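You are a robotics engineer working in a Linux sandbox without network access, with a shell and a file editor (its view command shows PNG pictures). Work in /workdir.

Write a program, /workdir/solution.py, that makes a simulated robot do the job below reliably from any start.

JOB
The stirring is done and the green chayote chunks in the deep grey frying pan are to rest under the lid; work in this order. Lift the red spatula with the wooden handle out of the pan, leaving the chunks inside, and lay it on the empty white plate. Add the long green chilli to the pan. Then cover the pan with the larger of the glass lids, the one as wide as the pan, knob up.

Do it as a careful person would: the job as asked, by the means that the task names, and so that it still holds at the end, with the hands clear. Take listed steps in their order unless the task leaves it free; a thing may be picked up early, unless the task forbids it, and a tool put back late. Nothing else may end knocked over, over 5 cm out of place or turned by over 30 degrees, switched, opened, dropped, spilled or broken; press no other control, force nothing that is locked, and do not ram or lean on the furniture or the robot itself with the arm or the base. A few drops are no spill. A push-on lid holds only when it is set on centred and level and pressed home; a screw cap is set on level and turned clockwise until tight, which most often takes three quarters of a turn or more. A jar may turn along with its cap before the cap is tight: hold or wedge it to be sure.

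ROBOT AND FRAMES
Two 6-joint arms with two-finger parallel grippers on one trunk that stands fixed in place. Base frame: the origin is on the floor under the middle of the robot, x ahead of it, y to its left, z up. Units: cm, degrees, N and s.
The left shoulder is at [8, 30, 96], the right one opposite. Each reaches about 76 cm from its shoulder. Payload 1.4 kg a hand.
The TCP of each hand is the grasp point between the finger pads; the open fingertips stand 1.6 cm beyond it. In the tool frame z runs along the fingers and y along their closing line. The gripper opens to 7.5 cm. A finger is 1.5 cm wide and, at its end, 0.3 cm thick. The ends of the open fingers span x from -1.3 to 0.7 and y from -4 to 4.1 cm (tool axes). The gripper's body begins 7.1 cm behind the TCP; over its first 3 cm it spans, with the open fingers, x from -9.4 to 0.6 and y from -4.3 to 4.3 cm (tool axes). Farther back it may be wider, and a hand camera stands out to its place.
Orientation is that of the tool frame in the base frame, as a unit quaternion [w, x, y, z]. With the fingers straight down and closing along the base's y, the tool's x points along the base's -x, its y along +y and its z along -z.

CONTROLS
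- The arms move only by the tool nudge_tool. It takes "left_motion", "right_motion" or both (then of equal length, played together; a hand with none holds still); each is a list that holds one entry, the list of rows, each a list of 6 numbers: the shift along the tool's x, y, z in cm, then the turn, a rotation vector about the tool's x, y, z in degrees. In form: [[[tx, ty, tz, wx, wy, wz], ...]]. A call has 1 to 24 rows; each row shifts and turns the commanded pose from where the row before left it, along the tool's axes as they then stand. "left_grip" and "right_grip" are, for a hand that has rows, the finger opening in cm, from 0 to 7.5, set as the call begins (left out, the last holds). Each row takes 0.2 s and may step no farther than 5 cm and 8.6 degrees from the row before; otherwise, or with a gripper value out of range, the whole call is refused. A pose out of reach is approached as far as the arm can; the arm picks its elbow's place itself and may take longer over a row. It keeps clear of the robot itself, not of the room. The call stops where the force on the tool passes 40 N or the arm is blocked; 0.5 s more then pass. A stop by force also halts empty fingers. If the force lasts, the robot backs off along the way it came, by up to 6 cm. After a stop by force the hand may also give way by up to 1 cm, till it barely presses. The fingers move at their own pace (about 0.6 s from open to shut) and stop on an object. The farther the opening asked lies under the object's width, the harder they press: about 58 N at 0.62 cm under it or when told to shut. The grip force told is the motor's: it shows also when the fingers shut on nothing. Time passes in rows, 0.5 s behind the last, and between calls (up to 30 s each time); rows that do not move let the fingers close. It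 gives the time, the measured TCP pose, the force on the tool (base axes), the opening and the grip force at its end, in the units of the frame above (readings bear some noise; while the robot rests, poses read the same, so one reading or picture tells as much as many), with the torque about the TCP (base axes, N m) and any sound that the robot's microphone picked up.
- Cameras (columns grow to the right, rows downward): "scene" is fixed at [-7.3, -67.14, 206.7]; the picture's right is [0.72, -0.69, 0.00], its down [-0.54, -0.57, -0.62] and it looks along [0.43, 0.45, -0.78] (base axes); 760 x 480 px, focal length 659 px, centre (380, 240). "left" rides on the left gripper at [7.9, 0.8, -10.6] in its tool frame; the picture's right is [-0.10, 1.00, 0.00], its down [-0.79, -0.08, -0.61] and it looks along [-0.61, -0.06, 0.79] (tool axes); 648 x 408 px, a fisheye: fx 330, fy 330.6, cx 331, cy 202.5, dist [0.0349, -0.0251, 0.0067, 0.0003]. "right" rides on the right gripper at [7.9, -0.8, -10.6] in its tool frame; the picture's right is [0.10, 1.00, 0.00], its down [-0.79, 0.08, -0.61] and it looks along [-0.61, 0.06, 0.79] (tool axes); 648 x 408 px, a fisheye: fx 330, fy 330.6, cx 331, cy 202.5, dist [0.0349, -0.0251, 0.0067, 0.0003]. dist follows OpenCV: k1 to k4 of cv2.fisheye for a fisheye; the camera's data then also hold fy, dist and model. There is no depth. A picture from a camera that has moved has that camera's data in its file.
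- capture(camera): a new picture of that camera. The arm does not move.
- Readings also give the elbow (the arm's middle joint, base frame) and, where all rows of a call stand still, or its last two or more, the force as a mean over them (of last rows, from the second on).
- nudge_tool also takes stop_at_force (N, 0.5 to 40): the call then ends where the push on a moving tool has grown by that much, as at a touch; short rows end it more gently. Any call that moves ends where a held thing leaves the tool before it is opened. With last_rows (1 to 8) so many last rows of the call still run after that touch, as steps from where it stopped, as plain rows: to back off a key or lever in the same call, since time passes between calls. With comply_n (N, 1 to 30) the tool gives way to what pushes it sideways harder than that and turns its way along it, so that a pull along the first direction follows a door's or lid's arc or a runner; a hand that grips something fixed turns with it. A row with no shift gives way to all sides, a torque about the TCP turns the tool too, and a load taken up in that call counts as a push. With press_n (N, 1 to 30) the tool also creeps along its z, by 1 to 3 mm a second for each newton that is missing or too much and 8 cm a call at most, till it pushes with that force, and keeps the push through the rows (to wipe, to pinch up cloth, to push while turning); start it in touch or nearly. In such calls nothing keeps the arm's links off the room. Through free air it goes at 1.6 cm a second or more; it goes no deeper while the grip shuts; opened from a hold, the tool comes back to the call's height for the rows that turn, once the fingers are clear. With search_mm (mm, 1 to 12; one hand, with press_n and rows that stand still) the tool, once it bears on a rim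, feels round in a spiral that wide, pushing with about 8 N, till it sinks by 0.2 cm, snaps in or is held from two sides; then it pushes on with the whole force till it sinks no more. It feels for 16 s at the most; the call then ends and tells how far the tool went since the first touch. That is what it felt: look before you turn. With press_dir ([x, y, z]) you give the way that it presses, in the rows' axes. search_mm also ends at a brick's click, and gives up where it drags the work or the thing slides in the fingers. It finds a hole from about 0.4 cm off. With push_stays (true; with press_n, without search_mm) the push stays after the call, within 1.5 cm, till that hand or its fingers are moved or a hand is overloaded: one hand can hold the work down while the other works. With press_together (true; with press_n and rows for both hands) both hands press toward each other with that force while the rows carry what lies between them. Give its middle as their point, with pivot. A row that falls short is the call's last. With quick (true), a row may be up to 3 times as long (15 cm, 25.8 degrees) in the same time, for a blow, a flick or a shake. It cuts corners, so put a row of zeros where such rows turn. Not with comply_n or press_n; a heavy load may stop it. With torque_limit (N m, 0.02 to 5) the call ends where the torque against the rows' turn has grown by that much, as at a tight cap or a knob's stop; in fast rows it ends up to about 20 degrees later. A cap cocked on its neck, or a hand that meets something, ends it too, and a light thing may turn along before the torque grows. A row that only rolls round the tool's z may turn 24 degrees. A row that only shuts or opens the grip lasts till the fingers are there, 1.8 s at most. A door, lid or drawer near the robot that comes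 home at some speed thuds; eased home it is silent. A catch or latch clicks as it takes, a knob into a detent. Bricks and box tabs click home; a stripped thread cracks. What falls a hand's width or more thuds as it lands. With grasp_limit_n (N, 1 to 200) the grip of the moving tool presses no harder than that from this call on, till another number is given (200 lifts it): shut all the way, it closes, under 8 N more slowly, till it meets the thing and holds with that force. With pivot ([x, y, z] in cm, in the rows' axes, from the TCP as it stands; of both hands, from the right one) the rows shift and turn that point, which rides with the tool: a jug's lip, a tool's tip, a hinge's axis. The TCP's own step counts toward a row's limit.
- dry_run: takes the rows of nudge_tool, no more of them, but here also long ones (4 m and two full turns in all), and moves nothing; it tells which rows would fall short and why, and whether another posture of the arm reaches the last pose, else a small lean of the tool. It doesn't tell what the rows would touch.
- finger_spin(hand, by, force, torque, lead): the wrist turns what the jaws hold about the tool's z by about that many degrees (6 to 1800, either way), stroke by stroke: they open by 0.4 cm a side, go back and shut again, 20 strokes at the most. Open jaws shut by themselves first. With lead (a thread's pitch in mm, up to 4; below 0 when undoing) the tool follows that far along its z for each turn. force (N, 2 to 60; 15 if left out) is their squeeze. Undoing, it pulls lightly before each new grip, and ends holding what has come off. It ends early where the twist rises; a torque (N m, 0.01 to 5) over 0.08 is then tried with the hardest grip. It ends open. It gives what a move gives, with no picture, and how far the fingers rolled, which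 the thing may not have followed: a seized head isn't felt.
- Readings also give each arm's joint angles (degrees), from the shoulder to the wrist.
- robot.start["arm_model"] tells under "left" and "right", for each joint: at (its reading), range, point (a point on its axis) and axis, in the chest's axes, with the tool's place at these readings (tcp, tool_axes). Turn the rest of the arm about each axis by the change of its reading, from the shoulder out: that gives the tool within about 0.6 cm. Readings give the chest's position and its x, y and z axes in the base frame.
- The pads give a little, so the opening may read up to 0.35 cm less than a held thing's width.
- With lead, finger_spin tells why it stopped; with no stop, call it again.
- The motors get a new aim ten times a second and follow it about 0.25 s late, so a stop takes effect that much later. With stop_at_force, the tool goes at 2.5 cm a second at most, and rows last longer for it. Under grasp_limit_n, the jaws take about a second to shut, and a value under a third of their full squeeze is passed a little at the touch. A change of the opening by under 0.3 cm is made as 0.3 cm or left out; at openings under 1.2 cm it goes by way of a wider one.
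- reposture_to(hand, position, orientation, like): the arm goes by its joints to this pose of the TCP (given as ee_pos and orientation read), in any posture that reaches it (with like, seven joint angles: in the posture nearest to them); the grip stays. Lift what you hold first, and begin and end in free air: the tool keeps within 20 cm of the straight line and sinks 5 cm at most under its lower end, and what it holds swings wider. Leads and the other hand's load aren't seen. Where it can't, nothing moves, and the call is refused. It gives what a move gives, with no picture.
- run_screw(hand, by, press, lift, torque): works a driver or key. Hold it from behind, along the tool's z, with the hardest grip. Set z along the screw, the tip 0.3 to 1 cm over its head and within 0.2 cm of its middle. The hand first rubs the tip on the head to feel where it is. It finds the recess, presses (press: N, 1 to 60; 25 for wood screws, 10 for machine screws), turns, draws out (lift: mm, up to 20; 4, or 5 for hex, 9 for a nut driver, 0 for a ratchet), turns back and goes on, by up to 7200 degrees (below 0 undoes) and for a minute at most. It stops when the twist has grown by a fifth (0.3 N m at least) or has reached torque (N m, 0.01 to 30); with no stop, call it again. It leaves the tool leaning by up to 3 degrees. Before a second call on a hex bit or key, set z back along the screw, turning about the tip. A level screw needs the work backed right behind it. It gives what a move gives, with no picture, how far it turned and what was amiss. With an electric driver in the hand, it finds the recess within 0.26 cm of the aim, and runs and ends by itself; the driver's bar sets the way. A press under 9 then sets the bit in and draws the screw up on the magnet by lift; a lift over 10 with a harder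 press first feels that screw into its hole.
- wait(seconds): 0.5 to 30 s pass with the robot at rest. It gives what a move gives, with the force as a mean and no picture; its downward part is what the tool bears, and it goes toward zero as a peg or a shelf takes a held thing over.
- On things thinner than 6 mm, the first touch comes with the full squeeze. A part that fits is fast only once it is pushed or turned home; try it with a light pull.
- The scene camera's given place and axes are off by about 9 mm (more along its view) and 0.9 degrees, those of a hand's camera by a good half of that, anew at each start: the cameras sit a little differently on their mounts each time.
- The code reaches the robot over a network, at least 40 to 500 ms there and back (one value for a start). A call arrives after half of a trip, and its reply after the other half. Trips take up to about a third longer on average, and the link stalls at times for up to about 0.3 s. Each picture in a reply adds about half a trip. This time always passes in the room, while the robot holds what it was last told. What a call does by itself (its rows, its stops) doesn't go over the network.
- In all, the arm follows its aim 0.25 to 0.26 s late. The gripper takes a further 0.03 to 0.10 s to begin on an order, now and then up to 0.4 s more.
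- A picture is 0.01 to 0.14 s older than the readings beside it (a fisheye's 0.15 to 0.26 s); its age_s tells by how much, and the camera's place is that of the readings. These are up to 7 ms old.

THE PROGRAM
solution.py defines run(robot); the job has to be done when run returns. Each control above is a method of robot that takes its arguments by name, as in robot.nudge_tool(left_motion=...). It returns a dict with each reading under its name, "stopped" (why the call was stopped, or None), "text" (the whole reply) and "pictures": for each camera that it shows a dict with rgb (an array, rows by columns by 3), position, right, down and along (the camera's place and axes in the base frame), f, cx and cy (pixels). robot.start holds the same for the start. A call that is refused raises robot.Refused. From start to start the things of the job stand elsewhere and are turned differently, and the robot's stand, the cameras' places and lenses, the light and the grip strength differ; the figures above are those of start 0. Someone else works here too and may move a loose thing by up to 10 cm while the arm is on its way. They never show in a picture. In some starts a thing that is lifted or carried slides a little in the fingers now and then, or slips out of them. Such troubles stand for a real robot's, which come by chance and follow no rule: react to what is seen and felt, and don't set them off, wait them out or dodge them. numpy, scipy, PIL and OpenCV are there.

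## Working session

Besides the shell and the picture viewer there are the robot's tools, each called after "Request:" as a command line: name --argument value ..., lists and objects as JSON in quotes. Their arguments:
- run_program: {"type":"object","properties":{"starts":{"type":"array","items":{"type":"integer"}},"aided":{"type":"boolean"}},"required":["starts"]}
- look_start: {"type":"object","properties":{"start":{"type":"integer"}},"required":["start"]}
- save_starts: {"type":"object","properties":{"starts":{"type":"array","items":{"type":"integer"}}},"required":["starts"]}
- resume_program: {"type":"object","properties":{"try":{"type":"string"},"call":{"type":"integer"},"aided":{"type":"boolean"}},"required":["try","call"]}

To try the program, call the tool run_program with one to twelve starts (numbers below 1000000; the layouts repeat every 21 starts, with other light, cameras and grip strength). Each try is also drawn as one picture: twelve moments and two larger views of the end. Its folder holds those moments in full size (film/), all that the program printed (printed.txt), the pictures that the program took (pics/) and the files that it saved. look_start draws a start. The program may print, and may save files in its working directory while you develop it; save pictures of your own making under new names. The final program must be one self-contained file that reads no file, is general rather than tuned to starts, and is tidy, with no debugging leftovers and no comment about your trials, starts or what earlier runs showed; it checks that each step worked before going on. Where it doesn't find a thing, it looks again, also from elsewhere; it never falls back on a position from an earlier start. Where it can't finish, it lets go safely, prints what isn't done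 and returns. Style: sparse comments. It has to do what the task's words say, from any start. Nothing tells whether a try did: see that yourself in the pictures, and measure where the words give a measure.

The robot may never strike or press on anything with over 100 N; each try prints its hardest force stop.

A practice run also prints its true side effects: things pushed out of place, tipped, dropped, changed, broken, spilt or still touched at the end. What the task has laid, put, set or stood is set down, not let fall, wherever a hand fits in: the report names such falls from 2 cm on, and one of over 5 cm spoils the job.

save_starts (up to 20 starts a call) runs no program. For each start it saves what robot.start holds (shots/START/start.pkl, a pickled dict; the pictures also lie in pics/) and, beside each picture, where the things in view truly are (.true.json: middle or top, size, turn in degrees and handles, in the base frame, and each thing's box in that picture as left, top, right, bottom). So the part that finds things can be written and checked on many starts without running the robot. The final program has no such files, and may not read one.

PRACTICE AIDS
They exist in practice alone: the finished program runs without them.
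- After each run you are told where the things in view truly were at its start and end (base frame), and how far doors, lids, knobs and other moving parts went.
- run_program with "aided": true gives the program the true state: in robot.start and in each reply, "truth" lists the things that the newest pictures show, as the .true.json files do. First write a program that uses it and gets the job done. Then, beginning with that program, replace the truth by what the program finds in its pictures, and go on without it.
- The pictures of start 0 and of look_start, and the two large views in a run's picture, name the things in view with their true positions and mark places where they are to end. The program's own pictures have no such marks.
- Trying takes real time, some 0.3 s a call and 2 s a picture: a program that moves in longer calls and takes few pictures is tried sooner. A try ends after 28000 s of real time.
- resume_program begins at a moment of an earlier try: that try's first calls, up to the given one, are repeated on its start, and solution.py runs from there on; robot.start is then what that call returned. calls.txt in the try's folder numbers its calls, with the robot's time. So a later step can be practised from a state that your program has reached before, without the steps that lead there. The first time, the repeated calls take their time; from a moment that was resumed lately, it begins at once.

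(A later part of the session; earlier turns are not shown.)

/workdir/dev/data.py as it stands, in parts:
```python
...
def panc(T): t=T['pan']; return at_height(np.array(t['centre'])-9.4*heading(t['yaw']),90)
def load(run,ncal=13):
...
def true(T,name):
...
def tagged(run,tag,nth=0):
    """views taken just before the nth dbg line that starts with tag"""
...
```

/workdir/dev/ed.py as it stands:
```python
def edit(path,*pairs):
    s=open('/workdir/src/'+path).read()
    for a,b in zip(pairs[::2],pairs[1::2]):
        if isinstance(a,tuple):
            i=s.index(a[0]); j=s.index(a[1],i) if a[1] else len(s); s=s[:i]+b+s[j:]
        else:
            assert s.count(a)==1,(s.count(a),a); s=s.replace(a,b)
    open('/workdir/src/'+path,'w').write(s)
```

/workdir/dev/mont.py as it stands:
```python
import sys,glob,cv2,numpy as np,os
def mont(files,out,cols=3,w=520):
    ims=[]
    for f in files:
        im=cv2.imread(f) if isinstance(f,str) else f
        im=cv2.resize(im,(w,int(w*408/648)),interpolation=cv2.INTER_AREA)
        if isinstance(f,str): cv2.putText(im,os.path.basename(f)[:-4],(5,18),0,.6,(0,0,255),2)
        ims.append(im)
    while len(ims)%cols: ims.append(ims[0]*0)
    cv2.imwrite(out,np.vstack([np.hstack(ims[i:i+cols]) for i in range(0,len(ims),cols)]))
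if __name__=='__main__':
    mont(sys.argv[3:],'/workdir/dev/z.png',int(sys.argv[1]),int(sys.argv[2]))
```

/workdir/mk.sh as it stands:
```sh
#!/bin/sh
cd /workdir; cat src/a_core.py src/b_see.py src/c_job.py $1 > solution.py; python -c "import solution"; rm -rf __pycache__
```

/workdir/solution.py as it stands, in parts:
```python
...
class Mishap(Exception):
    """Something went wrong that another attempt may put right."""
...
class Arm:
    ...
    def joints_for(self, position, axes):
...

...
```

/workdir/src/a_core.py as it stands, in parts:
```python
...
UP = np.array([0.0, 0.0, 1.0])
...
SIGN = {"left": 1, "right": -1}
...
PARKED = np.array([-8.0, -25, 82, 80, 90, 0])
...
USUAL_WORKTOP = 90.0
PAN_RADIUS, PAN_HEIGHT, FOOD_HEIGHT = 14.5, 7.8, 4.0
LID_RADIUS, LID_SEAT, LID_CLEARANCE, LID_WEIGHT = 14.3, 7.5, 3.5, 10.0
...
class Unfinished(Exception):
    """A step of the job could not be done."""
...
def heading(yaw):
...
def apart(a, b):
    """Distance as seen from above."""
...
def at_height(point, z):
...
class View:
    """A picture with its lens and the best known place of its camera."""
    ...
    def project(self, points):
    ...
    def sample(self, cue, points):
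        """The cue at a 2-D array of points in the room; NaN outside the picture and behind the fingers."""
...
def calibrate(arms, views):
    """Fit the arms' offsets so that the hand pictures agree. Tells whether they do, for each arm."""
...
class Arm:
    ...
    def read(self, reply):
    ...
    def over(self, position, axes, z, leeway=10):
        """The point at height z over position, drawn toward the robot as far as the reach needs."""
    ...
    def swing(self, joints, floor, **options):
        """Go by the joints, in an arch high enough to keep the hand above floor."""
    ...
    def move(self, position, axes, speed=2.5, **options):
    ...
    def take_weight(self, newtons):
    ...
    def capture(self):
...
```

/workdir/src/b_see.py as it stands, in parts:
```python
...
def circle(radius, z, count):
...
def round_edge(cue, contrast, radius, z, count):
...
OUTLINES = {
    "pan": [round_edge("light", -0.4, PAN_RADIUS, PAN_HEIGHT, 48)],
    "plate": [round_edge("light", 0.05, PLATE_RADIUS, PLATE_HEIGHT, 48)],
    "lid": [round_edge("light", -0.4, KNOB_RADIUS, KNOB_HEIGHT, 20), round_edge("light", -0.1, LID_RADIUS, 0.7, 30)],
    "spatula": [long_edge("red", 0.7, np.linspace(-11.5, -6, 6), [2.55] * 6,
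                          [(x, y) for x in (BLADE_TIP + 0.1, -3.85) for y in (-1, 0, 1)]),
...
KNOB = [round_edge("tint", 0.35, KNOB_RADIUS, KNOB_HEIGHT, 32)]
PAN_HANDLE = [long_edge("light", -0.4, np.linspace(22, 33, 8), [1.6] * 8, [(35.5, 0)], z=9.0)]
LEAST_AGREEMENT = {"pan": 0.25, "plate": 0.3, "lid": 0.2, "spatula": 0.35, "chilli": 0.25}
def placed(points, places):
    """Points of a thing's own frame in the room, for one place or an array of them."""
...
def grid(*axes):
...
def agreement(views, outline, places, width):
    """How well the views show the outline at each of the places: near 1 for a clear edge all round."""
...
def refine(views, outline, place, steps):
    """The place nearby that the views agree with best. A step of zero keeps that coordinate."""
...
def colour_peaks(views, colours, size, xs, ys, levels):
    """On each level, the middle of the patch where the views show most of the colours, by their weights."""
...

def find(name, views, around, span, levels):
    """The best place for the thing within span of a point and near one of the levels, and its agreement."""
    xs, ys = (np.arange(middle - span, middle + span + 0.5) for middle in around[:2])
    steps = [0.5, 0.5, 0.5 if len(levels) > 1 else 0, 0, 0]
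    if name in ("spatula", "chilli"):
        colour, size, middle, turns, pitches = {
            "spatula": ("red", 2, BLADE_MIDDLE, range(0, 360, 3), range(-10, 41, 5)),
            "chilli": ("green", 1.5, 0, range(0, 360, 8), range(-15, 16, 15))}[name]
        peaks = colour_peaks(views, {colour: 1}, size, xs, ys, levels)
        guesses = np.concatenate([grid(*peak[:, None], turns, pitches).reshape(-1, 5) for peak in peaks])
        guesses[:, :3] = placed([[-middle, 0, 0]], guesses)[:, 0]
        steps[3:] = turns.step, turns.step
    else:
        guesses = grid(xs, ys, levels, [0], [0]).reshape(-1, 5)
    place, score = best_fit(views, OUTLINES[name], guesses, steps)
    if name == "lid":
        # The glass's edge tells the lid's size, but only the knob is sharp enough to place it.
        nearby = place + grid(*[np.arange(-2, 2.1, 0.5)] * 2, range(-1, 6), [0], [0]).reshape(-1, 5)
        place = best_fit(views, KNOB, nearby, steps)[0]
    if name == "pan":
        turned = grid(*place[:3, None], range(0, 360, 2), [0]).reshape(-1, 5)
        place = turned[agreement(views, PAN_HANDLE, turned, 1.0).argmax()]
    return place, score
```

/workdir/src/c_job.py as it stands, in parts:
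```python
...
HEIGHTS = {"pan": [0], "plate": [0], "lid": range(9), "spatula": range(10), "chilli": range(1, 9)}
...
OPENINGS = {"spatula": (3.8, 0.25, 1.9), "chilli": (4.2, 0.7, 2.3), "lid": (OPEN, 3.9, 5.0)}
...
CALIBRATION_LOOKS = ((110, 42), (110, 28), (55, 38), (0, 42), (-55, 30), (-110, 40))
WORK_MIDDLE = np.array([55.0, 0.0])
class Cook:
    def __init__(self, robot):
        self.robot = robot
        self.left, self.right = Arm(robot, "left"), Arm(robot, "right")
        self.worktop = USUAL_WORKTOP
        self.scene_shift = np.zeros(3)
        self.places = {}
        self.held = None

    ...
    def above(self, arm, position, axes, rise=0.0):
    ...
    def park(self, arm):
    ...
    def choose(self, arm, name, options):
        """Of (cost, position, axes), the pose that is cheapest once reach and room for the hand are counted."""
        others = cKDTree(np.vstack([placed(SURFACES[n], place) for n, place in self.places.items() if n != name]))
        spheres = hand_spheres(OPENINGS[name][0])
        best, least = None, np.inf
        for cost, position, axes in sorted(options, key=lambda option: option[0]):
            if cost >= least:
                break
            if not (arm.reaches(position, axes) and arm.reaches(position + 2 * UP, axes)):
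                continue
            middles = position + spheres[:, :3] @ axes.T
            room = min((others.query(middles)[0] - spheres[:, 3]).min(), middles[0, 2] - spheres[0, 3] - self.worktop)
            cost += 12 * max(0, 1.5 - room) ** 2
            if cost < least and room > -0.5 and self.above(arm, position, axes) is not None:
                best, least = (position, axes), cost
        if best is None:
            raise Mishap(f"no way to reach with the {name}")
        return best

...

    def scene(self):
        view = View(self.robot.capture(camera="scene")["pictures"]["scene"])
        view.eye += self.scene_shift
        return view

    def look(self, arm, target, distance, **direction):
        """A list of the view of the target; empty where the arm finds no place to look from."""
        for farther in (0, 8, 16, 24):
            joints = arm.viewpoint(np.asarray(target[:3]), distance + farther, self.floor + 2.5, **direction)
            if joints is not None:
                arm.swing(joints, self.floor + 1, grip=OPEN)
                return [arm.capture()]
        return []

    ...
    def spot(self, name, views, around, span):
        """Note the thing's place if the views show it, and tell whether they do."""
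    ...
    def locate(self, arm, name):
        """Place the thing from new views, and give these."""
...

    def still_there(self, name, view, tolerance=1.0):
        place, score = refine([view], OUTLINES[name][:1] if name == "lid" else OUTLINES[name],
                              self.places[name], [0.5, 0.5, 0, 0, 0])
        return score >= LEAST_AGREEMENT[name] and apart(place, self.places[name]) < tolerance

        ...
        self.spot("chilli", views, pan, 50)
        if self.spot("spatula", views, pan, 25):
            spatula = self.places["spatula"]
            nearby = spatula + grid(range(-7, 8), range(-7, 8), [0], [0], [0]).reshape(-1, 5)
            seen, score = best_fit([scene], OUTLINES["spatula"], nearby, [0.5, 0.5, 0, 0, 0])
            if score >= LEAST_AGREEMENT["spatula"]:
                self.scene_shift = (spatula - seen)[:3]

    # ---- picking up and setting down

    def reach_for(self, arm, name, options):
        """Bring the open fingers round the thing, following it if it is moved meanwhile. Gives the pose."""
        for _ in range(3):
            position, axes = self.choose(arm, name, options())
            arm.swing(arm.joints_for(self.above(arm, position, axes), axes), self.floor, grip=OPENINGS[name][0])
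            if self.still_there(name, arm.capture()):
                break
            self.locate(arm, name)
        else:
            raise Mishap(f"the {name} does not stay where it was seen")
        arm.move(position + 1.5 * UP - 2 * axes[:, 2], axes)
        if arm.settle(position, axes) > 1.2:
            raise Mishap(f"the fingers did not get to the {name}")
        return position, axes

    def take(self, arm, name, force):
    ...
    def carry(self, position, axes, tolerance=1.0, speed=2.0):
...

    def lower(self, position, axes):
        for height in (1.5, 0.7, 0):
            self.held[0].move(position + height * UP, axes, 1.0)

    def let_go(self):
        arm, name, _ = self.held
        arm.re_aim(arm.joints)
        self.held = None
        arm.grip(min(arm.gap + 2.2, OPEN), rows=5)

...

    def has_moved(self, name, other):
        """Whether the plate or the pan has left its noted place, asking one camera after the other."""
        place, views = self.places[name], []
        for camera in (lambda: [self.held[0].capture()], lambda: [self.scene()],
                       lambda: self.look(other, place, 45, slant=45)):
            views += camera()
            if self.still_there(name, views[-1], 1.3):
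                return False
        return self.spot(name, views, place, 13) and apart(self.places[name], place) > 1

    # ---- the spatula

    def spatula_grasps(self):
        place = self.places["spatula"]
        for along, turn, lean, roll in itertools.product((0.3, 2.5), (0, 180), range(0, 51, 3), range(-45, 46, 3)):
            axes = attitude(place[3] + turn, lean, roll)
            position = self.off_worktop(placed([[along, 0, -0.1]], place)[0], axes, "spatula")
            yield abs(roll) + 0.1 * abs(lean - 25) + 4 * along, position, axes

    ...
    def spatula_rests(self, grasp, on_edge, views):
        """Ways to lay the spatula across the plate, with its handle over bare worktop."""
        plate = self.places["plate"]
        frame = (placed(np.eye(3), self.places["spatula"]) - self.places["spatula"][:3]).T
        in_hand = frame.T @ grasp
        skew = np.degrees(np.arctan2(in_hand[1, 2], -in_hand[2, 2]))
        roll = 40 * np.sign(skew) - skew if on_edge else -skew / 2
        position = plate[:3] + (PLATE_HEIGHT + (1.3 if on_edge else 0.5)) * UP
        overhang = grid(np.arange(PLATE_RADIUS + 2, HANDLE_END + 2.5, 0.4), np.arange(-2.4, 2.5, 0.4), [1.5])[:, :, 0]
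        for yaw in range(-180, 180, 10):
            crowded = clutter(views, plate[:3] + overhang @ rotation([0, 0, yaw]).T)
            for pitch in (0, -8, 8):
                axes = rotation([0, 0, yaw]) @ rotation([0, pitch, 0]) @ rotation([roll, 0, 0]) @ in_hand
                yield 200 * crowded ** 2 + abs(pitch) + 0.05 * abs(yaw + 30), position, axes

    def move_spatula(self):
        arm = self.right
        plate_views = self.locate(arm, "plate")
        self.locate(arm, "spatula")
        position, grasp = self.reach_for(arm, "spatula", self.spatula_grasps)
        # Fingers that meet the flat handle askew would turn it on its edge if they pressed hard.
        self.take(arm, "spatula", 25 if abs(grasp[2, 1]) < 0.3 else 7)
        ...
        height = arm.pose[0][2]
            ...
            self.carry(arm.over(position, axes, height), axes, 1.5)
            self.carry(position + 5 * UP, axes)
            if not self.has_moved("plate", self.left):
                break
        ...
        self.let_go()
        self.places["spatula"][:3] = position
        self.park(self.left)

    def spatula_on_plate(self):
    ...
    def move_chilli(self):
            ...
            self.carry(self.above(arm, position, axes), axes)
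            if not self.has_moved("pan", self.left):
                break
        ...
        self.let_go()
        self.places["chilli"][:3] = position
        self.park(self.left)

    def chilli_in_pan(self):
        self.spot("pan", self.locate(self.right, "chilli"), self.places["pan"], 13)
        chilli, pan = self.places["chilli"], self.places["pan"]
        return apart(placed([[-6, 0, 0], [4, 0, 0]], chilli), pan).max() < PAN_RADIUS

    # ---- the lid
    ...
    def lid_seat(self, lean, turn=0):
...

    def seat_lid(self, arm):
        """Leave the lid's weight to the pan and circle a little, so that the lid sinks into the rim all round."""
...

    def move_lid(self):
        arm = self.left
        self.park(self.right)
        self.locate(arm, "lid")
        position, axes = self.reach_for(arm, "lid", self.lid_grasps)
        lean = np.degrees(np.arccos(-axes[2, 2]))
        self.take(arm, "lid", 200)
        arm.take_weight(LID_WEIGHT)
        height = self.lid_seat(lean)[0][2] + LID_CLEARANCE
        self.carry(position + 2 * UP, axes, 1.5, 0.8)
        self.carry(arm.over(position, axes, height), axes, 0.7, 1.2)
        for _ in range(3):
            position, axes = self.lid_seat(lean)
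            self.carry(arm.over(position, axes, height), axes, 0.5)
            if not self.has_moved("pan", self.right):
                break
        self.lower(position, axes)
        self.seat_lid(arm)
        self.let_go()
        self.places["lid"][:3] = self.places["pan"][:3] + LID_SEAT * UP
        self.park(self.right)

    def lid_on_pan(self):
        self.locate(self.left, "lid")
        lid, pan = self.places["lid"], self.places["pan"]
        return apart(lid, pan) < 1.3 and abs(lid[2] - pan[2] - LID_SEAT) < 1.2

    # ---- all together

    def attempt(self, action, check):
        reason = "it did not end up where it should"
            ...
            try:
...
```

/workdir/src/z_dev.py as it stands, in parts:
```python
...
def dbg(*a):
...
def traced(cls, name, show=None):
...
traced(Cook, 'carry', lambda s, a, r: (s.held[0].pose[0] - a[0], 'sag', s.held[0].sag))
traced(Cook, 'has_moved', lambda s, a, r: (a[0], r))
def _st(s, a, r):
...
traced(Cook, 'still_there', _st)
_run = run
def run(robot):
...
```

```bash
cd /workdir && cat > dev/k5.py <<'EOF'
import sys; sys.path.insert(0,'/workdir/dev')
from data import *
C={'010_start0':[(120,),(121,),(124,),(165,)],'010_start20':[(123,),(164,)],'010_start3':[(219,),(261,),(262,),(261,262)]}
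for run in ('009_start0','009_start3','009_start20'):
    L=open(f'/workdir/runs/{run}/dbg.txt').read().split('\n'); C[run]=[]
    for tag in ('FIND pan r ','FIND pan l ','FIND pan s '):
        C[run]+=[(tagged(run,tag,k)[-1],) for k in range(sum(l.startswith(tag) for l in L))]
O={'light':OUTLINES['pan'],'tint':[round_edge('tint',.35,PAN_RADIUS,PAN_HEIGHT,48)],'l+h':OUTLINES['pan']+PAN_HANDLE}
ims=[]
for run in C:
    V,arms=load(run,14)
    for ns in C[run]:
        W=[v for v in V if v.n in ns]; t=true(W[0].T,'pan')+[.3,.1,0,0,0]; out=''
        for k,o in O.items():
            G=t+grid(np.arange(-11,11.1,.5),np.arange(-11,11.1,.5),[0],[0],[0]).reshape(-1,5); s=agreement(W,o,G,.5); d=apart(G,t)
            out+=f' | {k} near {s[d<=1].max():.2f} far {s[d>2].max():.2f} best {(G[s.argmax()]-t)[:2]}'
        print(run,ns,W[0].cam[0],out)
        if len(W)==1 and run<'010' or run=='010_start0':
            v=W[0]; im=v.rgb[...,::-1].copy()
            for p in v.project(placed(np.vstack([e[2] for e in O['l+h']]),t)): cv2.circle(im,tuple(p.round().astype(int)),2,(0,0,255),-1)
            ims.append(im)
mont(ims[:12],'/workdir/dev/z.png',3,520)
EOF
python dev/k5.py
```

```text
010_start0 (120,) r  | light near 0.29 far 0.19 best [-0.5 -0.5] | tint near 0.34 far 0.30 best [0. 1.] | l+h near 0.50 far 0.35 best [-0.5 -0.5]
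010_start0 (121,) s  | light near 0.08 far 0.23 best [-4.   0.5] | tint near -0.01 far 0.21 best [ 1.  10.5] | l+h near 0.03 far 0.36 best [-3.   0.5]
010_start0 (124,) l  | light near 0.18 far 0.25 best [-4.  1.] | tint near 0.12 far 0.19 best [10. -6.] | l+h near 0.26 far 0.26 best [-2.  0.]
010_start0 (165,) l  | light near 0.30 far 0.29 best [ 1. -1.] | tint near 0.20 far 0.22 best [ 0.5 -1. ] | l+h near 0.35 far 0.28 best [-0.5 -0.5]
010_start20 (123,) r  | light near 0.34 far 0.24 best [-0.5 -0.5] | tint near 0.28 far 0.21 best [0. 1.] | l+h near 0.53 far 0.40 best [-0.5 -0.5]
010_start20 (164,) l  | light near 0.36 far 0.34 best [ 1. -1.] | tint near 0.33 far 0.22 best [ 0.5 -1. ] | l+h near 0.32 far 0.25 best [-0.5  0. ]
010_start3 (219,) r  | light near 0.31 far 0.27 best [0.  0.5] | tint near 0.40 far 0.19 best [0.5 0.5] | l+h near 0.42 far 0.33 best [-0.5  0. ]
010_start3 (261,) l  | light near 0.12 far 0.37 best [ 1.5 -3. ] | tint near 0.17 far 0.39 best [ 1.5 -3. ] | l+h near 0.14 far 0.22 best [ 1.5 -3. ]
010_start3 (262,) s  | light near 0.22 far 0.25 best [-1.   0.5] | tint near 0.11 far 0.29 best [3.5 6. ] | l+h near 0.32 far 0.25 best [-1.   0.5]
010_start3 (261, 262) l  | light near 0.17 far 0.17 best [-1.   0.5] | tint near 0.08 far 0.21 best [3.5 6. ] | l+h near 0.22 far 0.19 best [-1.   0.5]
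009_start0 (125,) r  | light near 0.28 far 0.23 best [-0.5  1. ] | tint near 0.26 far 0.23 best [-0.5  1. ] | l+h near 0.49 far 0.37 best [-0.5 -0.5]
009_start0 (164,) l  | light near 0.32 far 0.28 best [ 0.5 -0.5] | tint near 0.21 far 0.24 best [-3.5  2.5] | l+h near 0.35 far 0.26 best [-0.5 -0.5]
009_start3 (119,) r  | light near 0.32 far 0.29 best [ 0.5 -0.5] | tint near 0.39 far 0.24 best [0.5 0.5] | l+h near 0.42 far 0.32 best [-0.5  0. ]
009_start3 (164,) r  | light near 0.36 far 0.30 best [0. 0.] | tint near 0.29 far 0.21 best [1.  0.5] | l+h near 0.25 far 0.28 best [-2.   0.5]
009_start3 (160,) l  | light near 0.06 far 0.40 best [ 2.  -3.5] | tint near 0.21 far 0.40 best [ 1.5 -3. ] | l+h near 0.10 far 0.23 best [ 2.  -3.5]
009_start3 (161,) s  | light near 0.25 far 0.27 best [1.5 6. ] | tint near 0.17 far 0.30 best [2. 7.] | l+h near 0.34 far 0.29 best [-1.   0.5]
009_start20 (122,) r  | light near 0.39 far 0.23 best [-0.5 -0.5] | tint near 0.33 far 0.24 best [0. 1.] | l+h near 0.53 far 0.41 best [-0.5 -1. ]
009_start20 (161,) l  | light near 0.26 far 0.28 best [ 0.5 -1. ] | tint near 0.16 far 0.22 best [0.5 3. ] | l+h near 0.31 far 0.23 best [ 0.  -0.5]
009_start20 (189,) l  | light near 0.27 far 0.34 best [ 1. -1.] | tint near 0.28 far 0.29 best [ 0.5 -1. ] | l+h near 0.28 far 0.29 best [1.  0.5]
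009_start20 (162,) s  | light near 0.15 far 0.29 best [-0.5 -1.5] | tint near 0.13 far 0.22 best [1.  1.5] | l+h near 0.14 far 0.32 best [ 0. -2.]
```

View /workdir/dev/z.png

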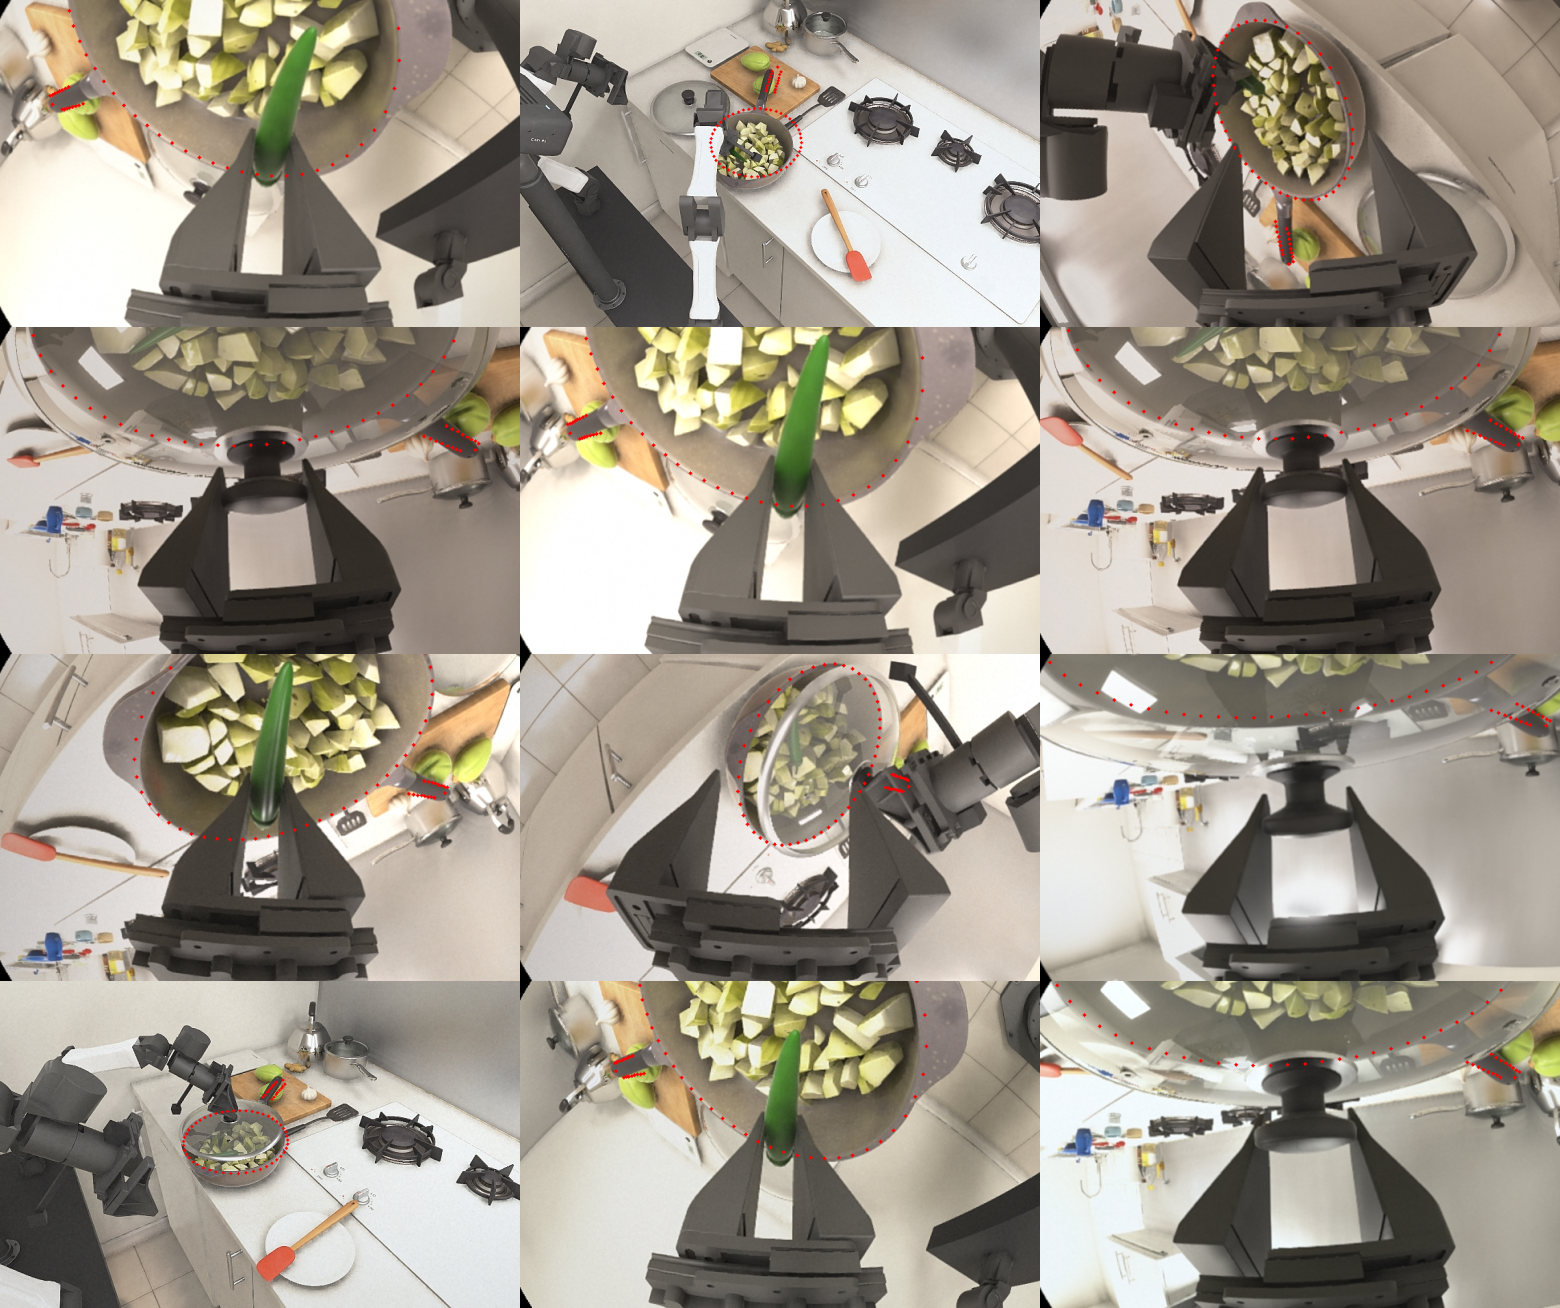

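```bash
cd /workdir && cat > dev/e2.py <<'EOF'
import sys; sys.path.insert(0,'/workdir/dev')
from ed import edit
edit('b_see.py',
'def find(name,',
'''def shift_between(before, after, middle, radius):
    """How far what lies round middle has been moved between two pictures of the scene camera."""
    span, cell = 12, 0.25

    def edges(view, half):
        offsets = np.arange(-half, half + cell / 2, cell)
        light = view.sample("light", middle + grid(offsets, offsets, [0])[:, :, 0])
        return np.nan_to_num(np.tanh(np.dstack(np.gradient(light)) / 0.05)).astype(np.float32)

    match = cv2.matchTemplate(edges(after, radius + span), edges(before, radius), cv2.TM_CCORR)
    return np.array(np.unravel_index(match.argmax(), match.shape)) * cell - span


def shown_at(name, view, place):
    """Whether the view shows the thing within a centimetre of that place."""
    offsets = np.arange(-4, 4.1, 0.25)
    places = place + grid(offsets, offsets, [0], [0], [0]).reshape(-1, 5)
    scores = agreement([view], KNOB if name == "lid" else OUTLINES[name], places, 0.35)
    return scores[apart(places, place) <= 1].max() >= max(LEAST_AGREEMENT[name], 0.8 * scores.max())


def find(name,''')
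edit('c_job.py',
'        self.scene_shift = np.zeros(3)\n','        self.pan_scene = None\n',
'''            if cost < least and room > -0.5 and self.above(arm, position, axes) is not None:
                best, least = (position, axes), cost
''','''            clear = self.above(arm, position, axes) if cost < least and room > -0.5 else None
            if clear is not None and cost + 0.5 * apart(clear, position) < least:
                best, least = (position, axes), cost + 0.5 * apart(clear, position)
''',
('    def scene(self):','    def look(self'),'''    def scene(self):
        return View(self.robot.capture(camera="scene")["pictures"]["scene"])

''',
('    def still_there(','    # ---- picking up'),'''    def pan_has_moved(self):
        """Follow the pan if the scene camera shows it elsewhere than before."""
        pan, scene = self.places["pan"], self.scene()
        shift = shift_between(self.pan_scene, scene, pan[:3] + FOOD_HEIGHT * UP, PAN_RADIUS)
        if np.linalg.norm(shift) < 0.4:
            return False
        pan[:2] += shift
        self.pan_scene = scene
        return True

    def plate_has_moved(self):
        """Follow the plate if the right hand's camera shows it elsewhere than before."""
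        plate, view = self.places["plate"], self.right.capture()
        return not shown_at("plate", view, plate) and self.spot("plate", [view], plate, 13)

    def survey(self):
        """Calibrate the arms on the food in the pan, and note where the things are."""
        for arm in (self.left, self.right):
            position, axes = arm.pose
            if position[2] < self.worktop + 10:
                arm.move(at_height(position, self.worktop + 11), axes, 4.0)
            arm.swing(PARKED, self.floor)
        views = []
        for _ in range(3):
            self.pan_scene = self.scene()
            area = np.arange(25.0, 85), np.arange(-60.0, 60), [self.worktop + FOOD_HEIGHT]
            food = colour_peaks([self.pan_scene] + views, {"food": 1, "red": 1, "wood": -0.5}, 7, *area)[0]
            views = []
            for arm in (self.left, self.right):
                for twist, distance in CALIBRATION_LOOKS:
                    views += self.look(arm, food + 2 * UP, distance, twist=twist)
                views += self.look(arm, [WORK_MIDDLE[0], 30 * SIGN[arm.side], self.worktop], 42)
                self.park(arm)
            agreed = calibrate([self.left, self.right], views)
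            self.places["pan"], score = find("pan", views, food, 12, USUAL_WORKTOP + np.arange(-6, 7))
            if agreed and score >= LEAST_AGREEMENT["pan"] and not self.pan_has_moved():
                break
        else:
            raise Unfinished("the pan was not found")
        pan = self.places["pan"]
        self.worktop = pan[2]
        for name, span in (("plate", 60), ("lid", 60), ("chilli", 50), ("spatula", 25)):
            place, score = find(name, views, pan, span, self.worktop + np.array([0] if name == "lid" else HEIGHTS[name]))
            if score >= LEAST_AGREEMENT[name] / 2:
                self.places[name] = place

''',
'if self.still_there(name, arm.capture()):','if shown_at(name, arm.capture(), self.places[name]):',
('    def lower(self','    def let_go'),'''    def lower(self, position, axes, heights=(1.5, 0.7, 0), speed=1.0):
        """Go down in stages, each making up for the drift of the one before."""
        for height in heights:
            self.held[0].move(position + height * UP, axes, speed)

''',
('    def has_moved(','    # ---- the spatula'),'',
'200 * crowded ** 2','200 * max(0, crowded - 0.1) ** 2',
'''            self.carry(position + 5 * UP, axes)
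            if not self.has_moved("plate", self.left):''','''            self.carry(arm.over(position, axes, position[2] + 5), axes)
            if not self.plate_has_moved():''',
'''        self.places["spatula"][:3] = position
        self.park(self.left)
''','''        self.places["spatula"][:3] = position
''',
'self.has_moved("pan", self.left)','self.pan_has_moved()',
'''        self.places["chilli"][:3] = position
        self.park(self.left)
''','''        self.places["chilli"][:3] = position
''',
'''        self.spot("pan", self.locate(self.right, "chilli"), self.places["pan"], 13)
''','''        self.locate(self.right, "chilli")
        self.park(self.right)
        self.pan_has_moved()
''',
('    def seat_lid(','    # ---- all together'),'''    def move_lid(self):
        arm = self.left
        self.locate(arm, "lid")
        position, axes = self.reach_for(arm, "lid", self.lid_grasps)
        lean = np.degrees(np.arccos(-axes[2, 2]))
        # A lid that sits a little askew in the pan tips so that its edge is farther off than its knob.
        askew = at_height(self.places["lid"] - self.places["pan"], 0)
        beyond = -0.4 * askew if np.linalg.norm(askew) < 2 else np.zeros(3)
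        self.take(arm, "lid", 200)
        arm.take_weight(LID_WEIGHT)
        height = self.lid_seat(lean)[0][2] + LID_CLEARANCE
        self.carry(position + 2 * UP, axes, 1.5, 0.8)
        self.carry(arm.over(position, axes, height), axes, 0.7, 1.2)
        for _ in range(3):
            position, axes = self.lid_seat(lean)
            self.carry(arm.over(position + beyond, axes, height), axes)
            if not self.pan_has_moved():
                break
        self.lower(position + beyond, axes, (2.6, 1.9, 1.3, 0.8, 0), 0.25)
        self.let_go()
        self.places["lid"][:3] = self.places["pan"][:3] + LID_SEAT * UP

    def lid_on_pan(self):
        self.locate(self.left, "lid")
        self.park(self.left)
        self.pan_has_moved()
        lid, pan = self.places["lid"], self.places["pan"]
        return apart(lid, pan) < 1 and abs(lid[2] - pan[2] - LID_SEAT) < 1.3

''')
edit('z_dev.py',
("traced(Cook, 'has_moved'",'_run = run'),'''traced(Cook, 'pan_has_moved', lambda s, a, r: (r, s.places['pan']))
traced(Cook, 'plate_has_moved', lambda s, a, r: (r,))
_shown = shown_at
def shown_at(name, view, place):
    r = _shown(name, view, place); p, sc = refine([view], KNOB if name == 'lid' else OUTLINES[name], place, [.5, .5, 0, 0, 0])
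    dbg('SHOWN', name, r, (p - place)[:2], round(sc, 2)); return r
''')
EOF
python dev/e2.py && ./mk.sh src/z_dev.py && cat > dev/k6.py <<'EOF'
import sys; sys.path.insert(0,'/workdir/dev')
from data import *
for run in ('009_start3','009_start20','010_start0','010_start20','010_start3'):
    V,arms=load(run,14); Sc=[v for v in V if v.cam=='scene']; c=panc(Sc[0].T)+4*UP
    print(run,[ (v.n,shift_between(Sc[0],v,c,14.5).tolist()) for v in Sc[1:]])
    L=open(f'/workdir/runs/{run}/dbg.txt').read().split('\n')
    for name in ('spatula','plate','chilli','lid'):
        for k in range(sum(l.startswith('STILL_THERE '+name) for l in L)):
            n=tagged(run,'STILL_THERE '+name,k)[-1]; v=[v for v in V if v.n==n][0]; t=true(v.T,name)+[.3,.1,0,0,0]
            print(' ',name,n,shown_at(name,v,t),round(refine([v],KNOB if name=='lid' else OUTLINES[name],t,[.5,.5,0,0,0])[1],2),[''.join('01'[int(shown_at(name,v,t+np.r_[r*heading(a),0,0]))] for a in range(0,360,45)) for r in (2,3.5,6,9)])
EOF
python dev/k6.py
```

```text
009_start3 [(161, [0.0, 0.0])]
  spatula 72 True 0.89 ['00100110', '00100010', '00000010', '00000000']
  chilli 110 True 0.86 ['10001100', '00001000', '00000000', '00000000']
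  lid 147 False 0.36 ['00000001', '00000100', '00000000', '00100010']
  lid 193 False 0.19 ['00000000', '00000101', '00000000', '10001010']
009_start20 [(162, [0.0, 0.0])]
  spatula 72 True 0.84 ['01100010', '00100010', '00000010', '00000000']
  chilli 112 True 0.85 ['10001100', '00001000', '00000000', '00000000']
  lid 150 True 0.51 ['00000000', '00000000', '00000000', '00000010']
  lid 178 False 0.19 ['00000000', '00010000', '00000000', '00000000']
010_start0 [(121, [0.0, 0.0]), (183, [0.0, 0.0]), (184, [0.0, 0.0]), (202, [0.0, 0.0]), (204, [0.0, 0.0]), (224, [0.0, -0.25]), (226, [0.0, -0.25]), (248, [0.0, -0.25]), (250, [0.0, 0.0]), (269, [0.0, 0.0]), (271, [0.0, 0.0]), (290, [0.0, 0.0])]
  spatula 72 True 0.89 ['00110110', '00100010', '00000010', '00000000']
  plate 83 True 0.44 ['00000000', '00000000', '00000000', '00000000']
  chilli 110 True 0.85 ['00000000', '00000000', '00000000', '00000000']
  lid 154 True 0.61 ['00000000', '00000000', '00000100', '00000000']
010_start20 [(182, [0.0, 0.0]), (183, [0.0, 0.0]), (203, [0.0, 0.0]), (205, [0.25, 0.0]), (226, [0.0, -0.25]), (228, [0.0, -0.25]), (249, [0.0, -0.25]), (251, [0.0, -0.25]), (270, [0.0, 0.0]), (272, [0.0, -0.25]), (292, [0.0, 0.0])]
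  spatula 72 True 0.89 ['01100010', '00100010', '00000010', '00000000']
  plate 82 True 0.71 ['00000000', '00000000', '00000000', '00000000']
  chilli 113 True 0.85 ['10001100', '00001000', '00000000', '00000000']
  lid 153 True 0.47 ['00000000', '00000000', '00000100', '00000010']
010_start3 [(262, [0.0, 0.0]), (280, [0.0, 0.0]), (281, [0.0, 0.0]), (302, [0.0, 0.0]), (304, [0.0, 0.0]), (326, [0.25, -0.25]), (328, [0.25, -0.25]), (347, [0.25, -0.5]), (349, [0.25, -0.5]), (369, [0.25, -0.25]), (371, [0.25, -0.25]), (393, [0.25, -0.5])]
  spatula 72 True 0.89 ['00100110', '00100010', '00000010', '00000000']
  spatula 116 True 0.89 ['00100110', '00100010', '00100010', '00000000']
  spatula 128 True 0.89 ['00100010', '00100010', '00000010', '00000000']
  spatula 140 True 0.89 ['00100110', '00100010', '00100010', '00000000']
  spatula 173 True 0.89 ['00100110', '00100010', '00100010', '00000000']
  plate 184 True 0.52 ['00000000', '00000000', '00000000', '00000000']
  chilli 211 True 0.85 ['10001000', '00001000', '00000000', '00000000']
  lid 247 True 0.34 ['10000000', '00000000', '00010000', '00100000']
```

```bash
cd /workdir && cat > dev/k6.py <<'EOF'
import sys; sys.path.insert(0,'/workdir/dev')
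from data import *
ims=[]
for run in ('009_start3','009_start20','010_start0','010_start20','010_start3'):
    V,arms=load(run,14); L=open(f'/workdir/runs/{run}/dbg.txt').read().split('\n')
    for name in ('spatula','chilli','lid'):
        for k in range(min(2,sum(l.startswith('STILL_THERE '+name) for l in L))):
            n=tagged(run,'STILL_THERE '+name,k)[-1]; v=[v for v in V if v.n==n][0]; t=true(v.T,name)+[.3,.1,0,0,0]
            if name=='lid': t[:3]=np.array(v.T['lid']['handles'][0])-[-.3,-.1,6.6]
            o=np.arange(-10,10.1,.25); G=t+grid(o,o,[0],[0],[0]).reshape(-1,5); d=apart(G,t); out=''
            for O in ([OUTLINES[name]]+([OUTLINES['lid'][:1]] if name=='lid' else [])):
                s=agreement([v],O,G,.35); out+=' | '+' '.join(f'{s[(d>=a)&(d<b)].max():.2f}' for a,b in((0,1),(1,2),(2,3),(3,5),(5,15)))
            print(run,name,n,out)
            if run in('009_start3','009_start20'):
                im=v.rgb[...,::-1].copy()
                for p in v.project(placed(np.vstack([e[2] for e in OUTLINES[name]]),t)): cv2.circle(im,tuple(p.round().astype(int)),2,(255,0,255),-1)
                ims.append(im)
mont(ims,'/workdir/dev/z.png',4,400)
EOF
python dev/k6.py
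```

```text
009_start3 spatula 72  | 0.89 0.89 0.85 0.79 0.71
009_start3 chilli 110  | 0.88 0.81 0.76 0.74 0.46
009_start3 lid 147  | 0.47 0.36 0.22 0.24 0.24 | 0.50 0.31 0.26 0.25 0.32
009_start3 lid 193  | 0.35 0.32 0.43 0.39 0.34 | 0.44 0.40 0.56 0.52 0.52
009_start20 spatula 72  | 0.88 0.85 0.85 0.83 0.75
009_start20 chilli 112  | 0.85 0.81 0.80 0.78 0.49
009_start20 lid 150  | 0.45 0.33 0.26 0.19 0.25 | 0.55 0.36 0.29 0.28 0.36
009_start20 lid 178  | 0.31 0.25 0.26 0.33 0.32 | 0.38 0.31 0.35 0.33 0.59
010_start0 spatula 72  | 0.88 0.89 0.87 0.83 0.67
010_start0 chilli 110  | 0.89 0.63 0.54 0.47 0.27
010_start0 lid 154  | 0.50 0.40 0.29 0.17 0.23 | 0.61 0.52 0.37 0.33 0.31
010_start20 spatula 72  | 0.89 0.89 0.83 0.79 0.71
010_start20 chilli 113  | 0.85 0.81 0.80 0.76 0.52
010_start20 lid 153  | 0.46 0.33 0.30 0.21 0.24 | 0.48 0.38 0.26 0.37 0.33
010_start3 spatula 72  | 0.89 0.89 0.86 0.79 0.71
010_start3 spatula 116  | 0.89 0.89 0.86 0.80 0.74
010_start3 chilli 211  | 0.88 0.83 0.76 0.74 0.45
010_start3 lid 247  | 0.32 0.36 0.27 0.22 0.23 | 0.45 0.43 0.32 0.35 0.47
```

View /workdir/dev/z.png

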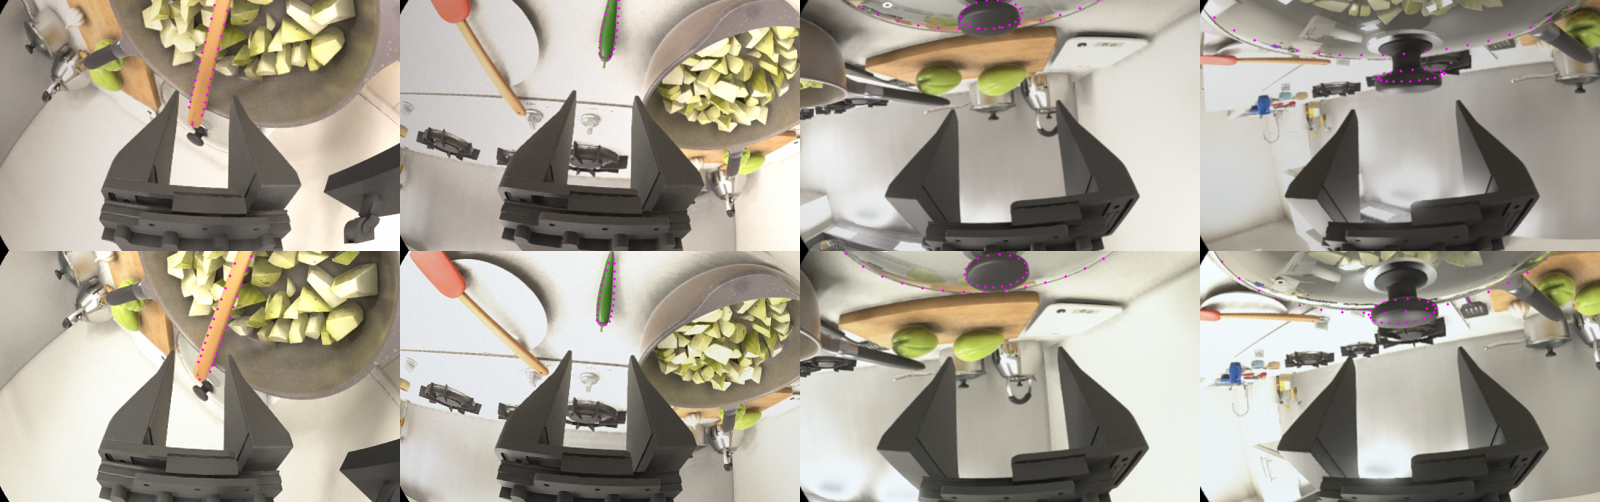

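```bash
cd /workdir && cat > dev/e3.py <<'EOF'
import sys; sys.path.insert(0,'/workdir/dev')
from ed import edit
edit('b_see.py',
('def shown_at(','def find(name,'),'''def shown_at(name, view, place):
    """Whether the view shows the thing at about that place, rather than beside it."""
    offsets = np.arange(-7, 7.1, 0.25)
    places = place + grid(offsets, offsets, [0], [0], [0]).reshape(-1, 5)
    scores = agreement([view], OUTLINES[name], places, 0.35)
    return scores[apart(places, place) < 1.3].max() >= max(LEAST_AGREEMENT[name], 0.95 * scores.max())


''')
edit('c_job.py',
('''        for _ in range(3):
            position, axes = self.choose(arm, name, options())''','''        else:
            raise Mishap(f"the {name} does not stay'''),'''        confirmed = False
        for _ in range(3):
            place = self.places[name]
            position, axes = self.choose(arm, name, options())
            arm.swing(arm.joints_for(self.above(arm, position, axes), axes), self.floor, grip=OPENINGS[name][0])
            if confirmed or shown_at(name, arm.capture(), place):
                break
            self.locate(arm, name)
            confirmed = apart(self.places[name], place) < 0.8
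''')
EOF
python dev/e3.py && ./mk.sh src/z_dev.py && python -m pyflakes solution.py 2>/dev/null | head
```

```text
(no output)
```

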